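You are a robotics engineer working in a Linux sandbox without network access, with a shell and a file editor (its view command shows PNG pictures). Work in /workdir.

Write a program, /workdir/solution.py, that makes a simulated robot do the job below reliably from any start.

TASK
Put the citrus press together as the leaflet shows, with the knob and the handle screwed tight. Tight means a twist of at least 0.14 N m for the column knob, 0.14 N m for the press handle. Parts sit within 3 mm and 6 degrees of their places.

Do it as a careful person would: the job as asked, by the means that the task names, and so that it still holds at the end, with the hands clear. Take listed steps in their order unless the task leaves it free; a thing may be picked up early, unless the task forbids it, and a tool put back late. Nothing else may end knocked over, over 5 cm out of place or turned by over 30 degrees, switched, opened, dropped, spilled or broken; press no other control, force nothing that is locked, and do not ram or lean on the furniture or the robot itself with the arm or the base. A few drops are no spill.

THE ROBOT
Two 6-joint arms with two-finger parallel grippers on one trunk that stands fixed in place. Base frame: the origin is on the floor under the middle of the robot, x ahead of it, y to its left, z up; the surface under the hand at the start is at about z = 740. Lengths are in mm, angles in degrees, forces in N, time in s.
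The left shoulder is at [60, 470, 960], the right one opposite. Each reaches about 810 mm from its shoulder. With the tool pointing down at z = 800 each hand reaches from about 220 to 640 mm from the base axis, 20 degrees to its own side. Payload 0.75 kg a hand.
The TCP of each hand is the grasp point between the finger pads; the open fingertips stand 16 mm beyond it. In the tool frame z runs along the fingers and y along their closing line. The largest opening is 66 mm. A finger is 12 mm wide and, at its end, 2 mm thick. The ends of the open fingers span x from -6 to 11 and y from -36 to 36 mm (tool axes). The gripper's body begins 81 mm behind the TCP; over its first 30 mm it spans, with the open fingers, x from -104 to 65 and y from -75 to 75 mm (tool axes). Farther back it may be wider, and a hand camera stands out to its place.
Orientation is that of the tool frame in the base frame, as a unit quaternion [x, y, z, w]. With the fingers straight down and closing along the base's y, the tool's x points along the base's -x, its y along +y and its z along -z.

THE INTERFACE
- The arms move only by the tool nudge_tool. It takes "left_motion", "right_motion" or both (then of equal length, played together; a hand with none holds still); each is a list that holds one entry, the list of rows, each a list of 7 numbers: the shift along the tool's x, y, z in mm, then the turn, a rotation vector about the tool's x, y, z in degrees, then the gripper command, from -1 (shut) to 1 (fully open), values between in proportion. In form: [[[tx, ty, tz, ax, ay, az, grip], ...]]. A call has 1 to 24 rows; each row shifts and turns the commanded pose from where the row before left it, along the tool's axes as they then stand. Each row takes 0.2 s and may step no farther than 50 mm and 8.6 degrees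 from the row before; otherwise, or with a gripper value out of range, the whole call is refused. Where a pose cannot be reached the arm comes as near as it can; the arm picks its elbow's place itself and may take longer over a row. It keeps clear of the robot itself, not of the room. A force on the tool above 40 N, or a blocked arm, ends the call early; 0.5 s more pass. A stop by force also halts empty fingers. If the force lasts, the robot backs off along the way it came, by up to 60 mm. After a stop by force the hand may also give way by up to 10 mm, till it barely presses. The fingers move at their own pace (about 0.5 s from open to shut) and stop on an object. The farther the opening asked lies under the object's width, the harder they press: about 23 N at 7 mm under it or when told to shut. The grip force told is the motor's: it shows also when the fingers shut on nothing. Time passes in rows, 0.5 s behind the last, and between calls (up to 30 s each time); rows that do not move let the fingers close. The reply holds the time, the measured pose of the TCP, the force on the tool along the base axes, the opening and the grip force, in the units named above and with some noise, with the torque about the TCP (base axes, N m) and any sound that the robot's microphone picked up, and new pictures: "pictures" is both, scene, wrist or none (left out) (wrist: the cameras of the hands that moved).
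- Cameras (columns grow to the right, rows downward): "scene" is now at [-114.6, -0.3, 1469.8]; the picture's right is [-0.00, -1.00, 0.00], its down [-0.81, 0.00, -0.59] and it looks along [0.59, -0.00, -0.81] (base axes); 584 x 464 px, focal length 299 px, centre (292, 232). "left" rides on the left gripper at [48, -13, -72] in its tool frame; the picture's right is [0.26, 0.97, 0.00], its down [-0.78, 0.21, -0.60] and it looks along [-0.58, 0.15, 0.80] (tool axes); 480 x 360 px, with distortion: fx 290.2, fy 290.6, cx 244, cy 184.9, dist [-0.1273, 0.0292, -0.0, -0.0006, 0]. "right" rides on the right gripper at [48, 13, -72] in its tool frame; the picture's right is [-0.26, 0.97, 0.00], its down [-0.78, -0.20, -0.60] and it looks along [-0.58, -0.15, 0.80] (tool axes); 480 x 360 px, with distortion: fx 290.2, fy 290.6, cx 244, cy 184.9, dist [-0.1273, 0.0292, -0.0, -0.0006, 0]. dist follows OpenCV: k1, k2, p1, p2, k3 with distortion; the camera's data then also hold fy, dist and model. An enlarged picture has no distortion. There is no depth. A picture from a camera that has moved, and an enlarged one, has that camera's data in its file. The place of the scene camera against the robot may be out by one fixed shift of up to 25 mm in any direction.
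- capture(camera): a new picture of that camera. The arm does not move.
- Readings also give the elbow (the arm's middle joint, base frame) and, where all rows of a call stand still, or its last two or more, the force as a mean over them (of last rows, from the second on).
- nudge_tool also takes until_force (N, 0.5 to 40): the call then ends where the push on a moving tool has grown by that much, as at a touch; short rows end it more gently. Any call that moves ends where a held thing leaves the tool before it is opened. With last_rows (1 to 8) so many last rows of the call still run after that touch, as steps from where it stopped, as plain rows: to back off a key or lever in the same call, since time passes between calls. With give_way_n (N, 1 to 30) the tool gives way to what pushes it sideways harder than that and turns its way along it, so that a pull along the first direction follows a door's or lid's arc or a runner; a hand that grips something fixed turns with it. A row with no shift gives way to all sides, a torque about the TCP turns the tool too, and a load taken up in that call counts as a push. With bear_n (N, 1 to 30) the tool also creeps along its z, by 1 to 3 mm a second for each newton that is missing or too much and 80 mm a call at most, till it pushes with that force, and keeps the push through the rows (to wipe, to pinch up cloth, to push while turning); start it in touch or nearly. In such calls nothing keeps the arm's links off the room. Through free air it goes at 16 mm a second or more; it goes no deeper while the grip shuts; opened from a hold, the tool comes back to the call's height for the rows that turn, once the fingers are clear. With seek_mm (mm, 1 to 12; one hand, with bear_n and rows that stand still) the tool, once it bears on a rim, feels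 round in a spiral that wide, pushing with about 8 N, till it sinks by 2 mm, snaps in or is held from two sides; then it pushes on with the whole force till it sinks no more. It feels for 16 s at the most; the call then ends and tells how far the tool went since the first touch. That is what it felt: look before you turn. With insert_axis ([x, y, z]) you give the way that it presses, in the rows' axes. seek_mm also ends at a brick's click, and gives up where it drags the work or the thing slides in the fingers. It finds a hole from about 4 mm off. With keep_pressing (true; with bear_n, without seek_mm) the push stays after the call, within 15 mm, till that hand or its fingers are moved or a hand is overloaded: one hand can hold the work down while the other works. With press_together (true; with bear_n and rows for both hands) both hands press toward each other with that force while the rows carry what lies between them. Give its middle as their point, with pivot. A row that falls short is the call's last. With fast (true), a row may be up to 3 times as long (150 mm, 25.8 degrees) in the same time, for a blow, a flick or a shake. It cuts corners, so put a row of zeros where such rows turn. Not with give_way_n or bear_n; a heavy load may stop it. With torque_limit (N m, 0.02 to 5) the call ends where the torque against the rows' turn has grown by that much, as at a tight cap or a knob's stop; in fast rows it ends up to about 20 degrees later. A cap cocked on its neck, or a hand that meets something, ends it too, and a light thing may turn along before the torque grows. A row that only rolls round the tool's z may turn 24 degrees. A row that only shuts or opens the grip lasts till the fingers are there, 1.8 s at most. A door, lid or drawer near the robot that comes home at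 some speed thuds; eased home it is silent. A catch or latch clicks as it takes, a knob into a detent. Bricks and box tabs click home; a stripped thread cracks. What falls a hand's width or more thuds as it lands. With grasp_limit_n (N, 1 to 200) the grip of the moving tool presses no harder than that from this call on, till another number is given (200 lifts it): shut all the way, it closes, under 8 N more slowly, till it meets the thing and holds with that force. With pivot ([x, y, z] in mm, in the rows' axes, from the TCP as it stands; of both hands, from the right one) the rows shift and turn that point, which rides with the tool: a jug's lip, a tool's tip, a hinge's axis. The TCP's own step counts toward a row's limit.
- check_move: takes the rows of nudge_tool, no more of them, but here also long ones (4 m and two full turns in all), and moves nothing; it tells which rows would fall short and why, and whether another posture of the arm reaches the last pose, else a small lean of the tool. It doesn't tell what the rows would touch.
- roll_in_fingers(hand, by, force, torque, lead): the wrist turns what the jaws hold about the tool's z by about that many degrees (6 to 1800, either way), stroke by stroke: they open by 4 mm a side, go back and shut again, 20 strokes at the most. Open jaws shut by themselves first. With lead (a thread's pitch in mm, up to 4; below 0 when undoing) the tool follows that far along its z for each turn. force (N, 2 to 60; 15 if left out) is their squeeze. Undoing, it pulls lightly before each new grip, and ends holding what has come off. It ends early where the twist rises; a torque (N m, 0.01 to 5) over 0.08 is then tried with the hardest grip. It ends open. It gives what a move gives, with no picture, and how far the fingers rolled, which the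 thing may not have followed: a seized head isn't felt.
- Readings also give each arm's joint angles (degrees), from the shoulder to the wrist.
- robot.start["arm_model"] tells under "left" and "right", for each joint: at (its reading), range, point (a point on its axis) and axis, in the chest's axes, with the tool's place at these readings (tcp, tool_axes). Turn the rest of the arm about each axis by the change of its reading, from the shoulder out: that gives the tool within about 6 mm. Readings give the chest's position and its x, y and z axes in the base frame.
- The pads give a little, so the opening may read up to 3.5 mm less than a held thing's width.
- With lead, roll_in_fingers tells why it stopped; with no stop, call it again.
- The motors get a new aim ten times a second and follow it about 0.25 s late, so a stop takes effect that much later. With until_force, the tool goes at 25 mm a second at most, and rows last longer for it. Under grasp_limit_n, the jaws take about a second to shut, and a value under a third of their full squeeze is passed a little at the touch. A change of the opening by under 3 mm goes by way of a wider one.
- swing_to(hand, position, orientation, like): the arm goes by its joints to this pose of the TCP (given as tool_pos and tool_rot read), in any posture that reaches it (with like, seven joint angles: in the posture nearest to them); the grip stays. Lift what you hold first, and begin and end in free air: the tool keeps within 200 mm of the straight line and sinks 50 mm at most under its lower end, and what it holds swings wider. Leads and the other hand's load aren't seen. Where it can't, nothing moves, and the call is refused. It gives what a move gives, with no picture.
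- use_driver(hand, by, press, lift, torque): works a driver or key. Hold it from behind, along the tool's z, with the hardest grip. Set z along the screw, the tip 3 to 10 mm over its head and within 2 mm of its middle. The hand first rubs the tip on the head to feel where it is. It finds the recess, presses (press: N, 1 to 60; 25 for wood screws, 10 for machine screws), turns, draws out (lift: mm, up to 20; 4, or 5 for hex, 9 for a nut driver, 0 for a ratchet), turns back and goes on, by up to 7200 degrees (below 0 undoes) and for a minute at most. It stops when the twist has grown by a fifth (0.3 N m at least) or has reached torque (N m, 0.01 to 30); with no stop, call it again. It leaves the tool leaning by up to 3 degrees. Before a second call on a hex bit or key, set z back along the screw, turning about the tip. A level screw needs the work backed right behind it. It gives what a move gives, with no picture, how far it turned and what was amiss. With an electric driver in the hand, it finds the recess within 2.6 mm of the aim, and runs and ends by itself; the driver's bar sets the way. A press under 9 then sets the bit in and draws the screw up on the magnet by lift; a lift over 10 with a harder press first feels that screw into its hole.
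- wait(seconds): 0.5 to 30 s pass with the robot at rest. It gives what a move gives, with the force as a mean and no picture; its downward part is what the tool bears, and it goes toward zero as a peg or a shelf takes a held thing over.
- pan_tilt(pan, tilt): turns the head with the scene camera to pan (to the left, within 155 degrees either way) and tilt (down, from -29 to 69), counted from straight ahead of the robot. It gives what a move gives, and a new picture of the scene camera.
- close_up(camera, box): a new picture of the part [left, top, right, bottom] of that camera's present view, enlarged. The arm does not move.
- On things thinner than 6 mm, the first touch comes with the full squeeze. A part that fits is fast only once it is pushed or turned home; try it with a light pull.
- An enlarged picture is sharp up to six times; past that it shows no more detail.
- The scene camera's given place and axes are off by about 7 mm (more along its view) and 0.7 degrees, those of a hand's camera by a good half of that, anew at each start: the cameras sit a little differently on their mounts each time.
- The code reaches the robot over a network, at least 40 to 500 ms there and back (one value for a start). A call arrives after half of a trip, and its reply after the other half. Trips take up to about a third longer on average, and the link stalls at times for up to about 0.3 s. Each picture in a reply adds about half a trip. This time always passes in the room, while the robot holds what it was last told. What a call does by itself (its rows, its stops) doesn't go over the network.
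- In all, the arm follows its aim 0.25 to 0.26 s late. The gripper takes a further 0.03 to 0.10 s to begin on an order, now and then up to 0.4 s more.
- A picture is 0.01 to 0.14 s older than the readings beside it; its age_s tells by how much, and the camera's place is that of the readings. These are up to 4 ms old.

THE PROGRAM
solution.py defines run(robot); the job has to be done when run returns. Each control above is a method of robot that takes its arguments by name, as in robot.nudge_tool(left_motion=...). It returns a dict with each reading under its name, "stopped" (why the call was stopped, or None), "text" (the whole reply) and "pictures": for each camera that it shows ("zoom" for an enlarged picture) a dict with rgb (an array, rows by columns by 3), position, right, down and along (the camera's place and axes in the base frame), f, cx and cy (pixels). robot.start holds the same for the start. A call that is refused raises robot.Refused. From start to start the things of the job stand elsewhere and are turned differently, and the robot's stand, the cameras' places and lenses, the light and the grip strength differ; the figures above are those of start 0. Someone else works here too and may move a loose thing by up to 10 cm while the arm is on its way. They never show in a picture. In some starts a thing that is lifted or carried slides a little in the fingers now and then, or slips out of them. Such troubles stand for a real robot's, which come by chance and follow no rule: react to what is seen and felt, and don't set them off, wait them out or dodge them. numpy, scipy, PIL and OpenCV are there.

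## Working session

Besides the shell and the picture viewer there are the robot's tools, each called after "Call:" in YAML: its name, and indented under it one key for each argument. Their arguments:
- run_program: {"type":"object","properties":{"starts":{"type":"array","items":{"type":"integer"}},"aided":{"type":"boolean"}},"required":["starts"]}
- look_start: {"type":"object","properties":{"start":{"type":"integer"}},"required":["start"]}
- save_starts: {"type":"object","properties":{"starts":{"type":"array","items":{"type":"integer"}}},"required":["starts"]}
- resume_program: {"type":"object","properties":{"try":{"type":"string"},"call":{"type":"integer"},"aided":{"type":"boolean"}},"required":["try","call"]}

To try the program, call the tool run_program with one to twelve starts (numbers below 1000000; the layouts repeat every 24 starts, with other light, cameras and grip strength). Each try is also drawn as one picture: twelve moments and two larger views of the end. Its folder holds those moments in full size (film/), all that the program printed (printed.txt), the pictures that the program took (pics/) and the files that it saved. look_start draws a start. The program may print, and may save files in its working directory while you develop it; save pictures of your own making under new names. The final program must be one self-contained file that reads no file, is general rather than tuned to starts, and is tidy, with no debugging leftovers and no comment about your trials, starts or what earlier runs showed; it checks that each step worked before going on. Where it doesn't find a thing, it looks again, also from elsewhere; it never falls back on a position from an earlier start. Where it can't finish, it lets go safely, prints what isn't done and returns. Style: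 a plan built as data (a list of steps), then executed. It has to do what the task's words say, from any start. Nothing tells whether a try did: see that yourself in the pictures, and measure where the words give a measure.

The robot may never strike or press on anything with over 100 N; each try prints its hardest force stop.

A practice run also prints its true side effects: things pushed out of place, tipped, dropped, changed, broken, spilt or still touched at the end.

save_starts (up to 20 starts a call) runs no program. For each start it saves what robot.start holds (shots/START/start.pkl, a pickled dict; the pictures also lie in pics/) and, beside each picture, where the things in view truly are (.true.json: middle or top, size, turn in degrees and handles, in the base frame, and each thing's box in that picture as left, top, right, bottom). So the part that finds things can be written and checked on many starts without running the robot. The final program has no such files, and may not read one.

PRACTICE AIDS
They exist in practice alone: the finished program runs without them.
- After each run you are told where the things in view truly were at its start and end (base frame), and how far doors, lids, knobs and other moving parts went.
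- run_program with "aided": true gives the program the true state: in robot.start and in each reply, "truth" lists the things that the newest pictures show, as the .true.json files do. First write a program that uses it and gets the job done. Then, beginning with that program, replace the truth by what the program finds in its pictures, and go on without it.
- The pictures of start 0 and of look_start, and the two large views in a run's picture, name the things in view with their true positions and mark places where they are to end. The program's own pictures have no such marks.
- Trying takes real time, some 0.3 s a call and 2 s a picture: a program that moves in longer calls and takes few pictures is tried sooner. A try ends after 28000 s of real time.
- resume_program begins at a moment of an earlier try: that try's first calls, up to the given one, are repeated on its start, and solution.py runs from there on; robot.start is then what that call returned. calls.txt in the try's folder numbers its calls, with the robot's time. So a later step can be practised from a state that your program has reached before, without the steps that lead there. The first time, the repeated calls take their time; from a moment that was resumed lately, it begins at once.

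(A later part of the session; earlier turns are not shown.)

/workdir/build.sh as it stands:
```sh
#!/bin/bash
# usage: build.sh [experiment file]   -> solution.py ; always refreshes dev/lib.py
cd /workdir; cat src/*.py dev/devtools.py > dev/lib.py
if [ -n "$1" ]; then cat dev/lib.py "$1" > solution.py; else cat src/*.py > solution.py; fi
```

```bash
cd /workdir; cat src/55*
```

```text
# ---------------------------------------------------------------- grips

BACK = 45.0     # how far from a part the open hand starts and ends


@dataclass
class Pinch:
    """A place on a part for the fingers, and the headings from which they may come."""

    place: tuple
    width: float
    headings: tuple = (0,)
    cost: float = 0.0
    spare: float = 10.0     # room on each side when they are open
    depths: tuple = (2, 9)  # how far the TCP stays short of the place; the first is best


@dataclass
class Grip:
    """The tool's pose in a part's axes, and how far the fingers open to let go."""

    pose: np.ndarray
    width: float
    opening: float
    cost: float

    def feels_right(self, gap):
        return max(0.8, self.width - 5) < gap < self.width + 4


ROUND = 24      # a round part is tried in so many turns
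ALL_WAYS, BOTH_WAYS = tuple(range(0, 360, 15)), (0, 180)


@dataclass
class Part:
    """What the program knows about handling a part."""

    name: str
    turns: int              # in how many turns about its axis it is the same
    pinches: list
    rests: tuple = (0,)     # tilts in which it may be put down on the table
    spins: tuple = (0,)     # turns about its axis that a wide picture hardly tells apart
    two_ended: bool = False

    @cached_property
    def alike(self):
        turns = about("z", np.arange(self.turns) * 360 / self.turns)
        over = shift(z=2 * SHAPES[self.name].middle[2]) @ about("x", 180)
        return np.concatenate([turns, over @ turns]) if self.two_ended else turns

    @cached_property
    def grips(self):
        """All grips at which the hand touches the part with its pads alone."""
        tree, found = cKDTree(SHAPES[self.name].skin), []
        for pinch in self.pinches:
            opening = min(pinch.width + 2 * pinch.spare, OPEN)
            body = np.concatenate([PALM.skin, *[p[p[:, 2] < -25] for p in finger_points(pinch.width)]])
            tips = np.concatenate(finger_points(pinch.width + 7))
            for way, tilt, roll, depth in itertools.product(pinch.headings, range(0, 150, 6), BOTH_WAYS, pinch.depths):
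                pose = (shift(*pinch.place) @ about("z", way) @ about("y", 180 - tilt) @ about("z", roll)
                        @ shift(-3, 0, -depth))
                if all(np.isinf(tree.query(move(pose, points), distance_upper_bound=room)[0]).all()
                       for points, room in ((tips, 2.2), (body, 3))):
                    found.append(Grip(pose, pinch.width, opening, pinch.cost + 0.5 * (depth > pinch.depths[0])))
        return found


def finger_points(gap):
    return [FINGERS[sign].skin + [0, sign * gap / 2, 0] for sign in (1, -1)]


PARTS = {part.name: part for part in (
    Part("sleeve", 4, [Pinch((0, 0, z), 36, ALL_WAYS[:6], cost) for z, cost in ((50, 0), (72, 0.2))],
         spins=ALL_WAYS[:6], two_ended=True),
    Part("cup", ROUND, [Pinch((0, 0, 44), 56.7, cost=0.3), Pinch((0, 27.7, 47), 2.6, BOTH_WAYS, 0.6),
                        Pinch((0, 0, 22), 54.4, cost=0.6)], (0, 87)),
    Part("bracket", 1, [Pinch((0, 0, 18), 42, ALL_WAYS, 0.3), Pinch((34, 0, 7), 21.6, BOTH_WAYS)]),
    Part("funnel", ROUND, [Pinch((0, 45, 49), 2.6, BOTH_WAYS, depths=(9,))], (37,)),
    Part("strainer", ROUND, [Pinch((0, 0, 11), 46.5, spare=5.5)]),
    Part("spring", ROUND, [Pinch((0, 0, z), 35.4, cost=cost) for z, cost in ((42, 0), (58, 0.2))],
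         spins=ALL_WAYS[::3], two_ended=True),
    Part("head", 1, [Pinch((0, 0, 28), 42, ALL_WAYS, 1.0), Pinch((46, 0, 37), 22, BOTH_WAYS)]),
    Part("knob", ROUND, [Pinch((0, 0, 22), 33), Pinch((0, 0, 8), 24, cost=0.8, spare=13)], (0, 73)),
    Part("handle", ROUND, [Pinch((0, 0, z), 26, cost=cost) for z, cost in ((55, 0), (78, 0.1))]),
)}


# ---------------------------------------------------------------- planning

def ramp(value, least, enough):
    """A cost that is nil from enough on, rises to 1 at least and is infinite below that."""
    return np.where(value >= least, np.clip((enough - value) / (enough - least), 0, 1) ** 2, np.inf)


def strain(chain, q):
    """Cost of postures that are near a joint's end, a straight wrist or a straight elbow."""
    margin = np.minimum(q - chain.limits[:, 0], chain.limits[:, 1] - q).min(-1)
    bend = np.abs(q[..., 4])
    return (ramp(margin, 4, 20) + ramp(bend, 10, 32) + ramp(q[..., 2], 28, 70) + ramp(-bend, -112, -90)
            + 0.15 * ramp(-np.abs(q[..., 3]), -180, 0))


def postures_along(chain, poses):
    """Postures for a row of tool poses (first axis), for both turns of the wrist, and the cost of each."""
    q = chain.postures(poses)
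    jump = np.abs(np.diff(q, axis=0)).max((0, -1), initial=0)
    return q, strain(chain, q).max(0) + ramp(-jump, -70, -30)


class Space:
    """All that one arm must keep clear of: the table, the counters beside it, the robot's stand and the given meshes."""

    def __init__(self, arm, pieces):
        self.chain = arm.chain
        self.tree = cKDTree(np.concatenate([move(pose, mesh.skin) for mesh, pose in pieces]))

    def clearance(self, points, most):
        x, y, z = points.T
        stand, counters = np.maximum(x - 180, z - 1020), np.maximum(700 - np.abs(y), z - 900)
        things = self.tree.query(points, distance_upper_bound=most)[0]
        return min(most, np.min([things, z - TABLE, stand, counters]))

    def room(self, q, gap, load=None, most=25):
        """Least distance of the fingers, and that of the rest of the arm and its load."""
        elbow, wrist, tool = self.chain.frames(q)
        palm = move(tool, PALM.skin)
        local = move(inverse(wrist), palm)
        folded = np.linalg.norm(local[local[:, 0] < -45, 1:], axis=1).min(initial=100) - 25
        body = [palm, move(elbow, FOREARM.skin[FOREARM.skin[:, 0] > 60])]
        if load:
            body.append(move(tool @ load.pose, load.mesh.skin[::3]))
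        return (self.clearance(move(tool, np.concatenate(finger_points(gap))), most),
                min(self.clearance(np.concatenate(body), most), folded))

    def crowding(self, path, gap):
        """Cost of coming near to things in these postures."""
        worst = 0
        for q in path:
            fingers, body = self.room(q, gap)
            worst = max(worst, ramp(fingers, 2.3, 9) + 1.5 * ramp(body, 5, 20))
            if np.isinf(worst):
                break
        return worst

    def route(self, start, goal, gap, load=None):
        """Postures to swing through, so that all keeps well clear on the way."""
        wanted = [min(*self.room(q, gap, load, 30)) for q in (start, goal)]

        def free(a, b):
            way = joint_way(a, b)
            legs = np.abs(np.diff(way, axis=0) * [11, 11, 8, 4, 4, 2.5]).sum(1)
            run = np.concatenate([[0], np.cumsum(legs)])
            for part in sorted(np.linspace(0, 1, int(run[-1] / 25) + 3)[1:], key=lambda p: abs(p - 0.5)):
                q = np.array([np.interp(part * run[-1], run, joint) for joint in np.transpose(way)])
                need = min(24, *[0.75 * room + 0.6 * np.abs(q - end).max() for room, end in zip(wanted, (start, goal))])
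                if min(self.room(q, gap, load, need)) < need:
                    return False
            return True

        rng = np.random.default_rng(0)
        trees = [[start]], [[goal]]     # each holds the ways that lead out from its end
        if free(start, goal):
            return [goal]
        for attempt in range(400):
            own, other = trees[attempt % 2], trees[1 - attempt % 2]
            way = own[rng.integers(len(own))]
            q = way[-1] + rng.normal([0, -14, 0, 0, 0, 0], [10, 12, 12, 12, 12, 15])
            if np.isfinite(strain(self.chain, q)) and free(way[-1], q):
                own.append([*way, q])
                back = min(other, key=lambda way: np.abs(way[-1] - q).max())
                if free(q, back[-1]):
                    way = (own[-1] + back[::-1])[::1 if own is trees[0] else -1]
                    for k in range(len(way) - 2, 0, -1):
                        if free(way[k - 1], way[k + 1]):
                            del way[k]
                    return way[1:]
        raise Trouble("there is no free way for the arm")


@dataclass
class Stance:
    """A pose of a part, and how far it goes straight up from there before it is free."""

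    pose: np.ndarray
    rise: float = 55.0
    cost: float = 0.0

    def tools(self, grips, count=2):
        """Tool poses from the open hand's start, over the grip itself, to the part lifted clear."""
        at = self.pose @ grips
        return np.array([*[at @ shift(z=-d) for d in np.linspace(BACK, 0, count, endpoint=False)],
                         *[shift(z=h) @ at for h in np.linspace(0, self.rise, count + 1)]])


@dataclass
class Hold:
    """An arm's hold on a part in a stance."""

    stance: Stance
    side: str
    grip: Grip
    turn: np.ndarray        # which of the part's like turns
    postures: np.ndarray    # from the open hand's start to the part lifted clear


class Holds:
    """The cost of each hold, by stance, arm, grip and like turn. Room is checked only on demand."""

    OUTLINE = np.concatenate([PALM.hull, FINGERS[1].hull + [0, 18, 0], FINGERS[-1].hull - [0, 18, 0]])

    def __init__(self, part, grips, stances, spaces):
        self.part, self.grips, self.stances, self.spaces, self.checked = part, grips, stances, spaces, {}
        self.poses = part.alike @ np.array([grip.pose for grip in grips])[:, None]
        cost = np.full((len(stances), len(spaces), *self.poses.shape[:2], 2), np.inf, np.float32)
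        for s, stance in enumerate(stances):
            height = (stance.pose @ self.poses)[..., 2, :]
            above = (height[..., :3] @ self.OUTLINE.T).min(-1) + height[..., 3] > TABLE + 2
            for a, space in enumerate(spaces.values()):
                cost[s, a, above] = postures_along(space.chain, stance.tools(self.poses[above]))[1] + stance.cost / 2
        self.cost = cost.reshape(*cost.shape[:3], -1) + np.float32([grip.cost / 2 for grip in grips])[:, None]

    def check(self, key):
        if key not in self.checked:
            s, a, k, m = key
            side, space = list(self.spaces.items())[a]
            path = space.chain.postures(self.stances[s].tools(self.poses[k, m // 2], 4))[:, m % 2]
            self.checked[key] = Hold(self.stances[s], side, self.grips[k], self.part.alike[m // 2], path)
            self.cost[key] += space.crowding([path[4], *path], self.grips[k].opening) if np.isfinite(path).all() else np.inf
        return self.checked[key]

    def cheapest(self):
        while np.isfinite(self.cost.min()):
            key = np.unravel_index(self.cost.argmin(), self.cost.shape)
            if key in self.checked:
                return self.checked[key]
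            self.check(key)
        return None

    def carries(self):
        """The holds, two for each carry, that bring the part from the first stance to the second, and their cost.

        It may be put down in the further stances, for another grip or the other hand.
        """
        best, found, least = self.cost.min(-1), None, np.inf
        for tries in range(6000):
            keys = [(*key, self.cost[key].argmin()) for key in cheapest_way(best, 3 if len(self.stances) > 2 else 1)]
            if not keys or least <= sum(self.cost[key] for key in keys) + 0.003 * tries:
                break
            for key in keys[::-1]:
                self.check(key)
                best[key[:3]] = self.cost[key[:3]].min()
                if np.isinf(self.cost[key]):
                    break
            if sum(self.cost[key] for key in keys) < least:
                found, least = [self.checked[key] for key in keys], sum(self.cost[key] for key in keys)
        return found, least


def cheapest_way(cost, most):
    """Stance, arm and grip of each hold on the cheapest way, of so many carries at most, from stance 0 to stance 1."""
    to_go, onward = [np.where(np.arange(len(cost)) == 1, 0, np.inf).astype(cost.dtype)], []
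    for _ in range(most):
        onward.append((cost + to_go[-1][:, None, None]).min(0))
        to_go.append(np.minimum(to_go[0], (cost + onward[-1]).min((1, 2))))
    holds, stance = [], 0
    while stance != 1 and np.isfinite(to_go.pop()[stance]):
        arm, grip = np.unravel_index((cost[stance] + onward.pop()).argmin(), cost.shape[1:])
        holds.append((stance, arm, grip))
        stance = (cost[:, arm, grip] + to_go[-1]).argmin()
        holds.append((stance, arm, grip))
    return holds


def free_stances(part, table, others):
    """Stances on free spots of the table, from its right to its left."""
    mesh = SHAPES[part.name]
    radius = np.linalg.norm((mesh.hull - mesh.middle)[:, :2], axis=1).max()
    spots = table.spots(15, 0.7 * radius + 20)
    room = cKDTree(np.concatenate([move(thing.pose, thing.mesh.skin)[:, :2] for thing in others])).query(spots[:, :2])[0] - radius
    fitness = np.where(room > 15, 2 * np.minimum(room, 50), -np.inf)
    best = {(fitness - np.linalg.norm(spots - [380, y, TABLE], axis=1)).argmax() for y in (-250, -120, 0, 120, 250)}
    return [Stance(shift(*spots[k]) @ about("z", turn) @ mesh.resting(tilt), cost=2)
            for k in best for tilt in part.rests for turn in range(0, 360 // (1 if tilt else part.turns), 30)]


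def plan_strokes(part, home, spaces):
    """A hold from which a hand can turn a round part far clockwise, and by how many degrees."""
    step, options = 5, []
    grips = [grip for grip in part.grips if grip.cost < 0.3]
    turns = about("z", -np.arange(0, 480, step))
    tools = home @ turns[:, None] @ np.array([grip.pose for grip in grips])
    for side, space in spaces.items():
        q = space.chain.postures(tools)
        costs = np.maximum(strain(space.chain, q[:-1]), ramp(-np.abs(np.diff(q, axis=0)).max(-1), -30, -12))
        for arc in (90, 75, 60, 45, 30):
            cost = sliding_window_view(costs, arc // step + 1, 0).max(-1)[:360 // step] + 45 / arc
            options += [(cost[t, k, w], side, arc, t, k, w, q[t:t + arc // step + 1, k, w]) for t, k, w in np.argwhere(np.isfinite(cost))]
    least, found, crowded = np.inf, None, {}
    for cost, side, arc, t, k, w, path in sorted(options, key=lambda option: option[0]):
        if cost >= least:
            break
        space, opening = spaces[side], grips[k].opening
        way_in = space.chain.postures(tools[t, k] @ shift(z=-np.array([BACK, BACK / 2])))[:, w]
        for n, q in enumerate(path):
            if (side, t + n, k) not in crowded:
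                crowded[side, t + n, k] = space.crowding([q], opening)
        cost += max(crowded[side, t + n, k] for n in range(len(path))) + 0.3 * strain(space.chain, way_in).max()
        if cost < least and np.abs(way_in - path[0]).max() < 70 and space.crowding(way_in, opening) < 1:
            least, found = cost, (Hold(Stance(home), side, grips[k], turns[t], np.array([*way_in, *path])), arc)
    if found is None:
        raise Trouble(f"no hand has room to turn the {part.name}")
    return found
```

```bash
cd /workdir; cat src/60* src/75*; cat dev/devtools.py dev/full.py dev/res.py dev/res.sh
```

```text
# ---------------------------------------------------------------- keeping track of the things

CALIBRATION_POSTURES = np.array([
    [13, -13, 141, 32, 34, -19], [16, 20, 95, 0, 82, -81], [53, 23, 98, -31, 87, -81],
    [40, -6, 138, -52, 58, 5], [50, 2, 120, -18, 62, 52], [52, 5, 120, 8, 22, 72],
    [-11, 16, 114, 56, 73, 101], [44, 10, 121, 103, -33, 11], [-8, 0, 140, -109, -50, -148]], float)
UNSEEN = Mesh([box(*WORK_AREA, (0, 105))], 14), shift(z=TABLE)      # where things not yet found may stand
LARGE = ("leaflet", "base")
CLEAR = 0.3         # the least likeness of a thing that a close picture shows


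def other(side):
    return SIDES[1 - SIDES.index(side)]


class Bench:
    """The robot at its table, and what it knows of the things there."""

    def __init__(self, rig):
        self.rig, self.arms = rig, rig.arms
        self.things, self.table = {}, None
        self.mounted = set()    # the parts that were last brought to their places

    def where(self, thing):
        return thing.pose if thing.holder is None else self.arms[thing.holder].pose @ thing.pose

    def middle(self, thing):
        return move(self.where(thing), thing.mesh.middle)

    def load(self, side):
        return next((thing for thing in self.things.values() if thing.holder == side), None)

    def others(self, name):
        return [thing for thing in self.things.values() if thing.name != name]

    def space(self, side, without=None, extra=()):
        """What stands in one arm's way."""
        arm = self.arms[other(side)]
        pieces = [(thing.mesh, self.where(thing)) for thing in self.others(without) if thing.holder != side]
        return Space(self.arms[side], [*pieces, *arm_pieces(arm.chain.frames(arm.joints), arm.gap), *extra])

    def travel(self, side, goal, extra=()):
        """Bring an arm to a posture, round all that is in the way."""
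        arm = self.arms[side]
        if np.abs(goal - arm.joints).max() > 3:
            arm.travel(self.space(side, extra=extra).route(arm.joints, goal, arm.gap, self.load(side)))

    def park(self, *sides):
        for side in sides:
            self.travel(side, PARK)

    def watch(self, side, point, elevation, extra=()):
        """Bring a hand's camera to see a point, if it can; a low view is taken across that of the scene camera."""
        arm = self.arms[side]
        way, rise, distance, roll, offset = (a.ravel() for a in np.meshgrid(
            np.arange(0, 360, 10), elevation + np.array([-12, 0, 12]), (190, 240, 300), (0, 90, 180, 270), (8, 20)))
        frame = shift(*point) @ about("z", way) @ about("y", 90 + rise) @ shift(z=-distance) @ about("z", roll - 90)
        q, cost = postures_along(arm.chain, [frame @ about("x", -offset) @ inverse(self.rig.calibration.mounts[side])])
        along = np.cos(np.radians(way) - np.arctan2(*(point - self.rig.eye("scene"))[1::-1])) * np.cos(np.radians(rise))
        cost += (((rise - elevation) / 20) ** 2 + (distance / 400) ** 2 + 1.7 * along ** 2)[:, None]
        cost += 0.001 * np.abs(np.nan_to_num(q[0]) - arm.joints).sum(-1)
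        space, between = self.space(side, extra=extra), self.space(side)
        for k, turn in zip(*np.unravel_index(cost.argsort(None)[:np.isfinite(cost).sum()], cost.shape)):
            sight = np.linspace(frame[k, :3, 3], point - 55 * frame[k, :3, 2], 16)
            if between.clearance(sight, 20) > 16 and min(space.room(q[0, k, turn], OPEN, most=30)) >= 30:
                self.travel(side, q[0, k, turn], [piece for piece in extra if piece is UNSEEN])
                arm.fingers(OPEN)
                return True
        return False

    def calibrate(self):
        """Let each hand look at the table from many sides, till cameras and arms agree."""
        for arm in self.arms.values():
            arm.swing(PARK)
        self.rig.aim_head()
        wide, scene, looks = self.rig.look("scene"), self.rig.survey(), []
        self.find_large(wide, scene)
        for change in (0, 4, -4):
            for side in SIDES:
                for q in CALIBRATION_POSTURES + change:
                    if min(self.space(side, extra=[UNSEEN]).room(q, OPEN, most=30)) >= 30:
                        self.travel(side, q, [UNSEEN])
                        looks.append(self.rig.look(side))
                self.travel(side, PARK, [UNSEEN])
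            good = self.rig.calibration.adjust(scene, looks)
            note("calibration", good, len(looks))
            if min(good.values()) >= 6:
                self.find_large(self.rig.calibration.place(wide), scene)
                return
        raise Trouble("the cameras could not be calibrated")

    def find_large(self, wide, scene):
        self.table, self.things = table_outline(scene), {}
        find_all(LARGE, [Clues(wide, self.table)], self.things)
        if "base" not in self.things:
            raise Trouble("the base is not to be seen")

    def carry_along(self, before, fitted=()):
        """Move the mounted parts as the base has moved from the given pose."""
        for thing in self.things.values():
            if thing.name in self.mounted and thing.holder is None and thing not in fitted:
                thing.pose = self.things["base"].pose @ inverse(before) @ thing.pose

    def survey(self):
        """Look over the table; follow what has shifted, and seek what is no longer where it was."""
        self.park(*SIDES)
        clues = [Clues(view, self.table) for view in self.rig.survey()]
        base = self.things["base"]
        before, base.pose = base.pose, shift(*base.pose[:2, 3], TABLE) @ about("z", heading(base.pose))
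        self.carry_along(before)
        before = base.pose
        score = examine(base, clues, self.others("base"))
        note("base", round(score, 2), to_twist(inverse(before) @ base.pose))
        if score < 0.45:
            found = find("base", clues, [thing for thing in self.others("base") if thing.name not in self.mounted])
            base.pose = found.pose if found.score > score else base.pose
        self.carry_along(before)
        for thing in list(self.things.values()):
            if thing.name not in (*LARGE, *self.mounted):
                score = examine(copy.copy(thing), clues, self.others(thing.name))
                if score < 0.65 * thing.score:
                    note("gone", thing.name, round(score, 2), round(thing.score, 2))
                    del self.things[thing.name]
        find_all(LOOKS, clues, self.things)
        note_survey(self, clues)

    def refit(self, thing, views, spread, starts, reaches=(12, 6, 3, 2)):
        """Fit a thing to pictures from the best of several poses, and tell how well they then bear it out."""
        trials = [Thing(thing.name, pose, thing.holder) for pose in starts]
        for trial in trials:
            free = doubt(self.where(trial), *spread)
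            trial.score = likeness(fit({trial: free}, views, self.others(thing.name), reaches)[trial])
        best = max(trials, key=lambda trial: trial.score)
        thing.pose = best.pose
        note_fit(self, [thing], views, "refit", [round(100 * trial.score) for trial in trials])
        return best.score

    def close_up(self, camera, thing):
        return self.rig.look(camera, self.middle(thing), 2.2 * thing.mesh.radius + 50)

    def look_down(self, point):
        """A picture from over a point of the table, by the nearer hand if it can."""
        for side in SIDES[::1 if point[1] > 0 else -1]:
            self.park(other(side))
            if self.watch(side, point, 72, [UNSEEN]):
                return [self.rig.look(side, point, 260)]
        return []

    def search(self, name):
        """Seek a thing with the hands' cameras, all over the table."""
        for y, x in itertools.product((0, -200, 200, -400, 400), (380, 560)):
            for view in self.look_down(np.array([x, y, TABLE])):
                thing = find(name, [Clues(view, self.table)], self.others(name))
                note("search", name, x, y, round(thing.score, 2))
                if thing.score > 0.5:
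                    return thing
        raise Trouble(f"the {name} is nowhere to be seen")

    def locate(self, name):
        """Find a loose part and settle, from two sides, how it lies."""
        if name not in self.things:
            self.things[name] = self.search(name)
        thing = self.things[name]
        self.park(*SIDES)
        views = [self.close_up("scene", thing), *self.look_down(self.middle(thing))]
        poses = [thing.pose]
        if thing.score < 0.7:
            found = find(name, [Clues(views[-1], self.table)], self.others(name))
            note("again", name, round(found.score, 2))
            if found.score > CLEAR and np.linalg.norm(self.middle(found) - self.middle(thing)) < 40:
                poses.append(found.pose)
        starts = [pose @ about("z", spin) for pose in poses for spin in PARTS[name].spins]
        if self.refit(thing, views, (4, 1, 0.5 if thing.pose[2, 2] > 0.99 else 4, 6), starts) < CLEAR:
            del self.things[name]
            raise Trouble(f"the {name} is not where it was")
        return thing


# ---------------------------------------------------------------- the job

@dataclass
class Step:
    """A part, the thing it goes on, and its place in that thing's axes."""

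    part: str
    on: str
    at: tuple
    mouth: float            # how far above its place the part begins to be guided
    rise: float             # how far above its place it is free
    thread: float = 0.0     # how far it is screwed down
    twist: float = 0.0      # and how tight, in N m


PLAN = [
    Step("sleeve", "base", (0, 0, 16), 240, 264),
    Step("cup", "base", (SPAN, 0, 16), 3, 40),
    Step("bracket", "base", (0, 0, 106), 150, 174),
    Step("funnel", "bracket", (SPAN, 0, -25.4), 14, 48),
    Step("strainer", "funnel", (0, 0, 38.5), 14, 36),
    Step("spring", "base", (0, 0, 134), 122, 146),
    Step("head", "base", (0, 0, 209), 47, 71),
    Step("knob", "base", (0, 0, COLUMN_TOP), STUD, 30, thread=6, twist=0.14),
    Step("handle", "head", (85, 0, 43.6), STUD, 30, thread=6, twist=0.14),
]


def run(robot):
    fitter, to_do = Fitter(Rig(robot)), list(PLAN)
    try:
        fitter.calibrate()
        while to_do:
            fitter.do(to_do[0])
            del to_do[0]
        fitter.park(*SIDES)
        print("The press is put together.")
    except Trouble as trouble:
        print(f"Giving up: {trouble}. Not done: {', '.join(step.part for step in to_do)}.")


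# ======== dev tools
import pickle, time, traceback, os
np.set_printoptions(precision=1,suppress=True,linewidth=190)
LOG=[]; SHEETS=[]; START=[]; CALLS=[0]; NOTEFILE=[]; BEFORE={}; T0=time.time()
class Rec:
    def __init__(s,robot):
        s._r=robot; s.start=robot.start; s.Refused=robot.Refused; LOG.append(('start',{},robot.start))
    def __getattr__(s,name):
        def f(**k):
            try: r=getattr(s._r,name)(**k)
            except s.Refused as e: note('REFUSED',name,e); raise
            LOG.append((name,k,r)); CALLS[0]+=1
            if r.get('stopped') or r.get('sound'): note('!!',name,r.get('stopped'),r.get('sound')); _print(CALLS[0],name,str(r.get('stopped'))[:70],r.get('sound'))
            return r
        return f
_print=print
def print(*a,**k):
    _print(*a,**k)
    if LOG: note('PRINT',*a)
def now(): return next(r['t'] for _,_,r in LOG[::-1] if 't' in r)
def note(*a):
    if not LOG: return
    if not NOTEFILE: NOTEFILE.append(open('notes.txt','w'))
    _print(f'{CALLS[0]} {now():.0f}s',*a,file=NOTEFILE[0],flush=True)
def truth():
    t={}
    for _,_,r in LOG:
        for x in r.get('truth',[]): t[x['name']]=x
    return t
NAMES={'press base':'base','juice cup':'cup','spacer sleeve':'sleeve','ring bracket':'bracket','juice funnel':'funnel','strainer cone':'strainer','coil spring':'spring','press head':'head','column knob':'knob','press handle':'handle','drying ring':'drying ring','peg board':'peg board'}
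def from_truth(tr):
    out={}
    for k,t in tr.items():
        if k=='leaflet': out[k]=Thing(k,shift(*t['centre'][:2],TABLE)@about('z',t['yaw']+90)@shift(-95))
        if k not in NAMES: continue
        n=NAMES[k]; yaw=t['yaw']-(90 if n in('base','bracket','head','peg board') else 0)+(90 if n=='peg board' else 0)
        out[n]=Thing(n,shift(*t['centre'])@about('z',yaw)@about('y',t.get('tilt',0))@shift(*-SHAPES[n].middle))
    return out
def draw(edges,size=460,gamma=.7,focus=None,pad=1.3):
    v=edges[0].view; P=np.concatenate([e.pixels for e in edges]) if focus is None else focus
    if len(P)<2: P=np.array([[0,0],v.size])
    c=(P.min(0)+P.max(0))/2; r=max((P.max(0)-P.min(0)).max()/2*pad,40); k=size/2/r; M=np.array([[k,0,size/2-k*c[0]],[0,k,size/2-k*c[1]]])
    im=cv2.warpAffine((255*(v.rgb[...,::-1]/255.)**gamma).astype(np.uint8),M,(size,size),flags=cv2.INTER_CUBIC)
    for e in edges:
        for p,ss in zip(e.pixels,e.support()): cv2.circle(im,tuple(np.round((M[:,:2]@p+M[:,2])*8).astype(int).tolist()),7,(0,255,255) if ss>.4 else (255,0,255),-1,cv2.LINE_AA,3)
    return im
def sheet(ims,cols,name):
    ims=list(ims)+[np.zeros_like(ims[0])]*(-len(ims)%cols); cv2.imwrite(name,np.vstack([np.hstack(ims[i:i+cols]) for i in range(0,len(ims),cols)]))
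def note_before(doubts):
    BEFORE.clear(); BEFORE.update({t.name:t.pose for t in doubts})
def note_fit(b,things,views,label,extra):
    if not LOG: return
    E=[[Edges(v,v.pose,t.mesh,t.where(v),screens(v,b.others(t.name)),2,300) for t in things] for v in views]
    if label=='sight':
        d=[np.r_[move(t.pose,t.mesh.middle)-move(BEFORE[t.name],t.mesh.middle),np.linalg.norm(to_twist(inverse(BEFORE[t.name])@t.pose)[3:])] for t in things]; extra=f'{extra} moved {d[0]} {d[1]}'
    note(label,things[0].name,extra,'like',*['/'.join(f'{100*likeness([e[i]]):.0f}' for e in E) for i in range(len(things))])
    for j,e in enumerate(E):
        im=draw(e,400); cv2.putText(im,f'{CALLS[0]} {label} {things[0].name} {views[j].side}',(4,16),0,.5,(0,255,0),1); cv2.imwrite(f'fit_{CALLS[0]:04d}_{j}.jpg',im)
def note_survey(b,clues):
    note('survey',' '.join(f'{k[:4]}{t.score*100:.0f}'+(f'T{angle_between(t.pose[:3,2],np.array([0,0,1.])):.0f}' if t.pose[2,2]<.99 else '') for k,t in b.things.items() if k not in b.mounted),'missing',[k for k in LOOKS if k not in b.things],f'cpu {time.process_time():.0f} real {time.time()-T0:.0f}')
def note_plan(step,holds,cost):
    note('PLAN',step.part,*[f'{h.side[0].upper()}{angle_between(h.grip.pose[:3,2],np.array([0,0,-1.])):.0f}w{h.grip.width:.0f}' for h in holds[::2]],f'{cost:.1f}',holds[0].postures[min(4,len(holds[0].postures)-1)])
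def note_state(b,name):
    rig=b.rig; lens=[r['pictures']['scene'] for m,_,r in LOG if m=='pan_tilt'] or START[1:]
    d={k:v for k,v in b.__dict__.items() if k not in('rig','arms','things','table','grips')}
    pickle.dump(dict(errors=rig.calibration.errors,start={k:v for k,v in START[0].items() if k!='truth'},n=CALLS[0],things={k:(t.name,t.pose,t.holder,t.score) for k,t in b.things.items()},
        arms={s:(a.aim,a.opening,a.learnt) for s,a in rig.arms.items()},lens=lens[-1],rest=d,table=b.table.sides,grips={s:g.__dict__ for s,g in b.grips.items()}),open(f'state_{name}.pkl','wb'))
    note('STATE',name)
def restore(robot,state):
    d=pickle.load(open(state,'rb')); START.extend([d['start'],d['lens']]); first=robot.start; robot.start=d['start']; CALLS[0]=d['n']
    rig=Rig(robot); rig.calibration.assume(d['errors']); rig.lenses['scene']=View(d['lens'])
    for s,a in rig.arms.items(): a.aim,a.opening,a.learnt=d['arms'][s]
    b=Fitter(rig); b.things={k:Thing(*v) for k,v in d['things'].items()}; b.__dict__.update(d['rest']); b.table=Outline.__new__(Outline); b.table.sides=d['table']; b.grips={s:Grip(**g) for s,g in d['grips'].items()}
    return b
def resume(robot,state):
    b=restore(robot,state); b.rig.call('wait',seconds=.5); return b
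def guarded(f):
    def run(robot):
        rec=Rec(robot)
        try: f(rec)
        except Exception: print(traceback.format_exc()[-900:])
        note(f'END cpu {time.process_time():.0f} real {time.time()-T0:.0f}'); pickle.dump(LOG,open('log.pkl','wb'))
    return run
_run=run
@guarded
def run(robot):
    START.append(robot.start); _run(robot)
STATE,FIRST='STATEFILE','FIRSTPART'
@guarded
def run(robot):
    b=resume(robot,STATE); b.mounted=set(b.mounted); b.__dict__.setdefault('started',set())
    names=[s.part for s in PLAN]
    for step in PLAN[names.index(FIRST):]: b.do(step)
    b.park(*SIDES); print('done')
#!/bin/bash
# usage: res.sh run state firstpart
cd /workdir; sed "s#STATEFILE#/workdir/runs/$1/state_$2.pkl#; s#FIRSTPART#$3#" dev/res.py > tmp/res.py; ./build.sh tmp/res.py; grep "STATE $2" runs/$1/notes.txt
```

```bash
cd /workdir; cat src/70*
```

```text
# ---------------------------------------------------------------- handling

# Where to try the mouth of a hole, one place after the other.
PROBES = [(0, 0), (0, 0), (1.5, 0), (-1.5, 0), (0, 1.5), (0, -1.5), (0, 0), (2, 2), (-2, -2), (2, -2), (-2, 2)]
# How a thing may have slid in the fingers, in the tool's axes.
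SLIDES = [*about("y", np.array([-24, -12, 12, 24])), *shift(x=np.array([-7, 7])), *shift(z=np.array([-7, 7]))]
PITCH = 1.25
LIGHT, FIRM = 14, 26        # grip limits for running a nut down, and for tightening it


class Fitter(Bench):
    """Picks parts up, puts them in their places and screws them tight."""

    def __init__(self, rig):
        super().__init__(rig)
        self.grips = {}         # side -> the grip that the hand has, or is about to take
        self.free_at = {}       # side -> height of the tool from which its load is free, while it is not
        self.started = set()    # the parts that have begun to take their thread

    def place(self, step):
        return self.things[step.on].pose @ shift(*step.at)

    def misfit(self, step):
        """Shift and turn by which a part is off its place, in that place's axes."""
        part = PARTS[step.part]
        twists = to_twist(inverse(self.place(step)) @ self.where(self.things[step.part]) @ inverse(part.alike))
        twist = twists[np.linalg.norm(twists[:, 3:], axis=1).argmin()]
        return twist * [1, 1, 1, 1, 1, part.turns < ROUND]

    def plan(self, step):
        """The holds at both ends of the first carry that brings a part toward its place."""
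        part, thing = PARTS[step.part], self.things[step.part]
        self.park(*SIDES)
        spaces = {side: self.space(side, step.part) for side in SIDES}
        off = self.misfit(step)
        start = Stance(thing.pose, step.rise - off[2]) if np.hypot(*off[:2]) < 15 else Stance(thing.pose)
        stances = [start, Stance(self.place(step) @ shift(z=step.thread), step.rise - step.thread)]
        holds, cost = Holds(part, part.grips, stances, spaces).carries()
        if cost > 3:
            spots = free_stances(part, self.table, self.others(step.part))
            holds, cost = Holds(part, part.grips, stances + spots, spaces).carries()
        if holds is None:
            raise Trouble(f"no hand has room to bring the {step.part} to its place")
        note_plan(step, holds, cost)
        return holds[0], holds[1].stance if len(holds) > 2 else None

    def approach(self, thing, hold):
        """Bring the open hand before a thing, and make sure that it is still there."""
        arm = self.arms[hold.side]
        self.park(other(hold.side))
        arm.fingers(hold.grip.opening)
        self.travel(hold.side, hold.postures[0])
        views, before = [self.rig.look(hold.side), self.close_up("scene", thing)], self.middle(thing)
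        score = self.refit(thing, views, (3, 1, 1, 3), [thing.pose])
        note("approach moved", self.middle(thing) - before)
        if score < CLEAR or np.linalg.norm(self.middle(thing) - before) > 8:
            raise Trouble(f"the {thing.name} is not where it was")
        self.grips[hold.side] = hold.grip

    def pick(self, thing, hold):
        """Grip a thing and lift it clear."""
        arm = self.arms[hold.side]
        self.approach(thing, hold)
        tool = thing.pose @ hold.turn @ hold.grip.pose
        arm.reach(tool @ shift(z=-BACK / 2), within=1.5)
        arm.reach(tool, within=1.2)
        note("at grip", to_twist(inverse(tool) @ arm.pose))
        arm.fingers(0)
        note("gap", arm.gap, hold.grip.width)
        thing.pose, thing.holder = inverse(arm.pose) @ thing.pose, hold.side
        self.free_at[hold.side] = arm.pose[2, 3] + hold.stance.rise
        self.lift(thing)

    def lift(self, thing):
        """Bring a gripped thing straight up till it is free, and see how it lies in the fingers."""
        side, arm = thing.holder, self.arms[thing.holder]
        if self.grips[side].feels_right(arm.gap):
            if side in self.free_at:
                self.slide(thing, self.free_at[side] - arm.pose[2, 3])
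                del self.free_at[side]
            if self.see_in_hand(thing, [self.rig.look(side), self.close_up("scene", thing)]):
                return
        del self.things[thing.name]
        self.let_go(side)
        raise Trouble(f"the {thing.name} is not in the hand")

    def see_in_hand(self, thing, views):
        before = thing.pose
        score = self.refit(thing, views, (3, 3, 4, 5), [before], (16, 8, 4, 2))
        if score < 0.5:
            starts = [thing.pose, *[slide @ before for slide in SLIDES],
                      *[before @ about("z", spin) for spin in PARTS[thing.name].spins[1:]]]
            score = self.refit(thing, views, (3, 3, 4, 5), starts, (16, 8, 4, 2))
        note("in hand", to_twist(thing.pose @ inverse(before)))
        return score > CLEAR

    def guide(self, thing, goal, stride=10.0, learn=True):
        """Move a held thing straight to a pose; returns by how much it stays off."""
        arm = self.arms[thing.holder]
        arm.follow(arm.line(goal @ inverse(thing.pose), stride), learn)
        return self.middle(thing) - move(goal, thing.mesh.middle)

    def slide(self, thing, by, start=None):
        """Lead a held thing straight up or down, giving way to what guides it."""
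        goal = self.where(thing) if start is None else start
        count = int(abs(by) / 45) + 1
        for _ in range(count):
            goal = shift(z=by / count) @ goal
            off = self.guide(thing, goal, 8, learn=False)
            note("slide", off)
            if abs(off[2]) > 12:
                raise Trouble(f"the {thing.name} jams")
            goal = shift(*off[:2] / 2) @ goal

    def let_go(self, side):
        """Open a hand and draw it back from what it was at."""
        arm, thing = self.arms[side], self.load(side)
        arm.relax()
        if thing:
            thing.pose, thing.holder = self.where(thing), None
        self.free_at.pop(side, None)
        arm.fingers(self.grips.pop(side).opening)
        arm.follow(arm.line(arm.pose @ shift(z=-BACK)))

    def bring(self, thing, stances):
        """Carry a held thing to over the best of some stances, and tell the hold there."""
        side = thing.holder
        grip = replace(self.grips[side], pose=inverse(thing.pose))
        self.park(other(side))
        hold = Holds(PARTS[thing.name], [grip], stances, {side: self.space(side)}).cheapest()
        if hold is None:
            raise Trouble(f"the hand has no room to put the {thing.name} down")
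        note("bring", hold.postures[4], hold.postures[-1])
        self.travel(side, hold.postures[-1])
        self.free_at[side] = self.arms[side].pose[2, 3]
        return hold

    def set_down(self, thing, stances):
        """Put a held thing on the table."""
        self.mounted.discard(thing.name)
        hold = self.bring(thing, stances)
        goal = hold.stance.pose @ hold.turn
        self.guide(thing, shift(z=25) @ goal)
        self.see_in_hand(thing, [self.rig.look(hold.side), self.close_up("scene", thing)])
        self.guide(thing, shift(z=10) @ goal)
        self.guide(thing, shift(z=-3) @ goal, 4, learn=False)
        self.let_go(hold.side)
        thing.pose = shift(z=TABLE - move(thing.pose, thing.mesh.hull)[:, 2].min()) @ thing.pose

    def sight(self, step, cameras, reaches=(4, 2)):
        """Measure a part together with the thing that it goes on, and tell how well the pictures bear it out."""
        thing, support, base = self.things[step.part], self.things[step.on], self.things["base"]
        point, span = self.middle(thing) - [0, 0, 15], 1.7 * thing.mesh.radius + 60
        views = [self.rig.look(camera, point, span) for camera in cameras]
        if thing.holder:
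            views.append(self.rig.look(thing.holder))
        before, doubts = base.pose, {thing: doubt(self.where(thing), 3, 3, 3, 5), support: doubt(support.pose, 2, 1, 0.3, 0.3)}
        note_before(doubts)
        edges = fit(doubts, views, self.things.values(), reaches)
        self.carry_along(before, doubts)
        note_fit(self, list(doubts), views, "sight", self.misfit(step))
        return min(likeness(edges[thing]), 1.5 * likeness(edges[support]))

    def mount(self, step):
        """Put a held part in its place under the eye of the other hand, and let go."""
        thing = self.things[step.part]
        hold = self.bring(thing, [Stance(self.place(step) @ shift(z=step.thread), step.rise - step.thread)])
        self.mounted.add(step.part)
        arm, watcher = self.arms[hold.side], other(hold.side)
        sweep = [piece for q in hold.postures for piece in arm_pieces(arm.chain.frames(q), OPEN)]
        watching = self.watch(watcher, move(self.place(step), [0, 0, step.mouth + 15]), 20, sweep)
        cameras = ["scene", watcher] if watching else ["scene"]

        def over(height, aside=(0, 0)):
            return self.place(step) @ shift(*aside, height) @ hold.turn

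        if self.sight(step, cameras, (16, 8, 4, 2)) < CLEAR:
            raise Trouble(f"the {step.part} or its place does not look as it should")
        depth = max(step.mouth - 9, step.thread - 3)
        for aside in PROBES:
            self.guide(thing, over(step.mouth + 8, aside))
            self.sight(step, cameras, (8, 4, 2))
            off = self.guide(thing, over(step.mouth + 4, aside))
            note("aim", off)
            off = self.guide(thing, over(depth, aside), 4, learn=False)
            note("entry", off)
            self.sight(step, cameras, (8, 4, 2))
            if self.misfit(step)[2] < max(depth + 4.5, step.thread + 2.5):
                break
        else:
            raise Trouble(f"the {step.part} does not go on")
        if depth > step.thread:
            self.slide(thing, -3 - depth, over(depth))
        self.let_go(hold.side)
        return cameras

    def sits(self, step, cameras):
        """Whether the pictures show a part in its place; one that is to be screwed may stand higher by its thread."""
        score = self.sight(step, cameras, (12, 6, 3, 2))
        off = self.misfit(step)
        return (score > CLEAR and np.hypot(*off[:2]) < 2.4 and -3 < off[2] < step.thread + 2.5
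                and np.linalg.norm(off[3:]) < 4.5)

    def stroke(self, step, hold, arc, force):
        """Grip a part, turn it clockwise, open and go back; returns the torque that showed at the end of the turn."""
        arm, thing = self.arms[hold.side], self.things[step.part]
        centre = shift(*thing.pose[:3, 3] - self.place(step)[:3, 3]) @ self.place(step) @ hold.turn

        def turn(angles, **options):
            path = [arm.joints]
            for angle in angles:
                path.append(arm.chain.solve(centre @ about("z", angle) @ hold.grip.pose, path[-1]))
            if not np.isfinite(path).all():
                raise Trouble(f"the {hold.side} arm cannot reach")
            arm.follow(path[1:], **options)
            return to_twist(inverse(centre @ about("z", angles[-1])) @ arm.pose @ inverse(hold.grip.pose))

        angles = np.linspace(0, -arc, arc // 5 + 1)
        arm.reach(centre @ hold.grip.pose, within=1.0)
        if force:
            arm.fingers(0, force)
            if not hold.grip.feels_right(arm.gap):
                raise Trouble(f"the {step.part} is not between the fingers")
        gap = arm.gap
        off = turn(angles[1:], learn=not force, strained=True)
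        torque = arm.torque[2]
        note("stroke", force, gap, off[:3], arm.torque)
        arm.relax()
        arm.fingers(hold.grip.opening)
        turn(angles[-2::-1])
        return torque

    def screw(self, step):
        """Run a part down its thread, stroke by stroke, and go on till it bears the twist asked for."""
        thing = self.things[step.part]
        self.park(*SIDES)
        spaces = {side: self.space(side, step.part) for side in SIDES}
        hold, arc = plan_strokes(PARTS[step.part], self.place(step) @ shift(z=step.thread / 2), spaces)
        note_plan(step, [hold], arc)
        arm, watcher = self.arms[hold.side], other(hold.side)
        self.approach(thing, hold)
        sweep = [piece for q in hold.postures[::3] for piece in arm_pieces(arm.chain.frames(q), OPEN)]
        cameras = ["scene", hold.side] + [watcher] * self.watch(watcher, self.middle(thing), 15, sweep)
        self.started.add(step.part)
        for turns in range(14):
            if self.sight(step, cameras, (8, 4, 2)) < CLEAR:
                raise Trouble(f"the {step.part} does not look as it should")
            if turns * PITCH < step.thread - 1 and self.misfit(step)[2] > 1:
                for _ in range(0, 360, arc):
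                    self.stroke(step, hold, arc, LIGHT)
                continue
            idle = np.mean([self.stroke(step, hold, arc, 0) for _ in range(2)])
            twists = [abs(self.stroke(step, hold, arc, FIRM) - idle) for _ in range(0, max(360, 3 * arc), arc)]
            note("twists", np.array(twists))
            if np.median(twists[-3:]) > 1.2 * step.twist and self.misfit(step)[2] < 2.5:
                self.let_go(hold.side)
                return
        raise Trouble(f"the {step.part} does not come tight")

    def recover(self):
        """Get both hands clear after a trouble; a part that is still held stays in the hand."""
        for side in SIDES:
            try:
                if self.load(side):
                    self.lift(self.load(side))
                elif side in self.grips:
                    self.let_go(side)
            except Trouble as trouble:
                print(f"Also, {trouble}.")

    def put_aside(self, thing):
        self.set_down(thing, free_stances(PARTS[thing.name], self.table, self.others(thing.name)))

    def see_at_place(self, step):
        """Look whether a part that was brought to its place is there; returns the cameras that show it."""
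        thing, place = self.things[step.part], self.place(step)
        point = move(place, thing.mesh.middle)
        cameras = ["scene", *itertools.islice((side for side in SIDES if self.watch(side, point, 28)), 1)]
        views = [self.rig.look(camera, point, 2.2 * thing.mesh.radius + 70) for camera in cameras]
        starts = [thing.pose, *[place @ shift(z=step.thread) @ about("z", spin) for spin in PARTS[step.part].spins]]
        if self.refit(thing, views, (4, 4, 6, 6), starts) > 0.4:
            return cameras
        self.mounted.remove(step.part)
        del self.things[step.part]
        raise Trouble(f"the {step.part} is not at its place")

    def fit_part(self, step):
        """One try at bringing a part from where it is to its place; tells whether it sits there."""
        if not any(map(self.load, SIDES)):
            if step.part in self.mounted:
                self.things.setdefault(step.part, Thing(step.part, self.place(step)))
            self.survey()
            if step.part not in self.mounted:
                self.locate(step.part)
            elif self.sits(step, self.see_at_place(step)) or step.part in self.started:
                return True
            take, halfway = self.plan(step)
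            self.pick(self.things[step.part], take)
            if halfway:
                self.set_down(self.things[step.part], [halfway])
                return False
        return self.sits(step, self.mount(step))

    def do(self, step):
        """Carry out one step, trying again after each trouble; a part that has been through two is gripped anew."""
        troubles = 0
        for _ in range(12):
            try:
                if troubles > 1 and any(map(self.load, SIDES)):
                    troubles = 0
                    self.put_aside(self.things[step.part])
                if self.fit_part(step):
                    note_state(self, step.part + "_on")
                    if step.twist:
                        self.screw(step)
                        note_state(self, step.part + "_tight")
                    return
            except Trouble as trouble:
                print(f"With the {step.part}: {trouble}.")
                self.recover()
                troubles = troubles + 1 if any(map(self.load, SIDES)) else 0
        raise Trouble(f"the {step.part} could not be fitted")
```

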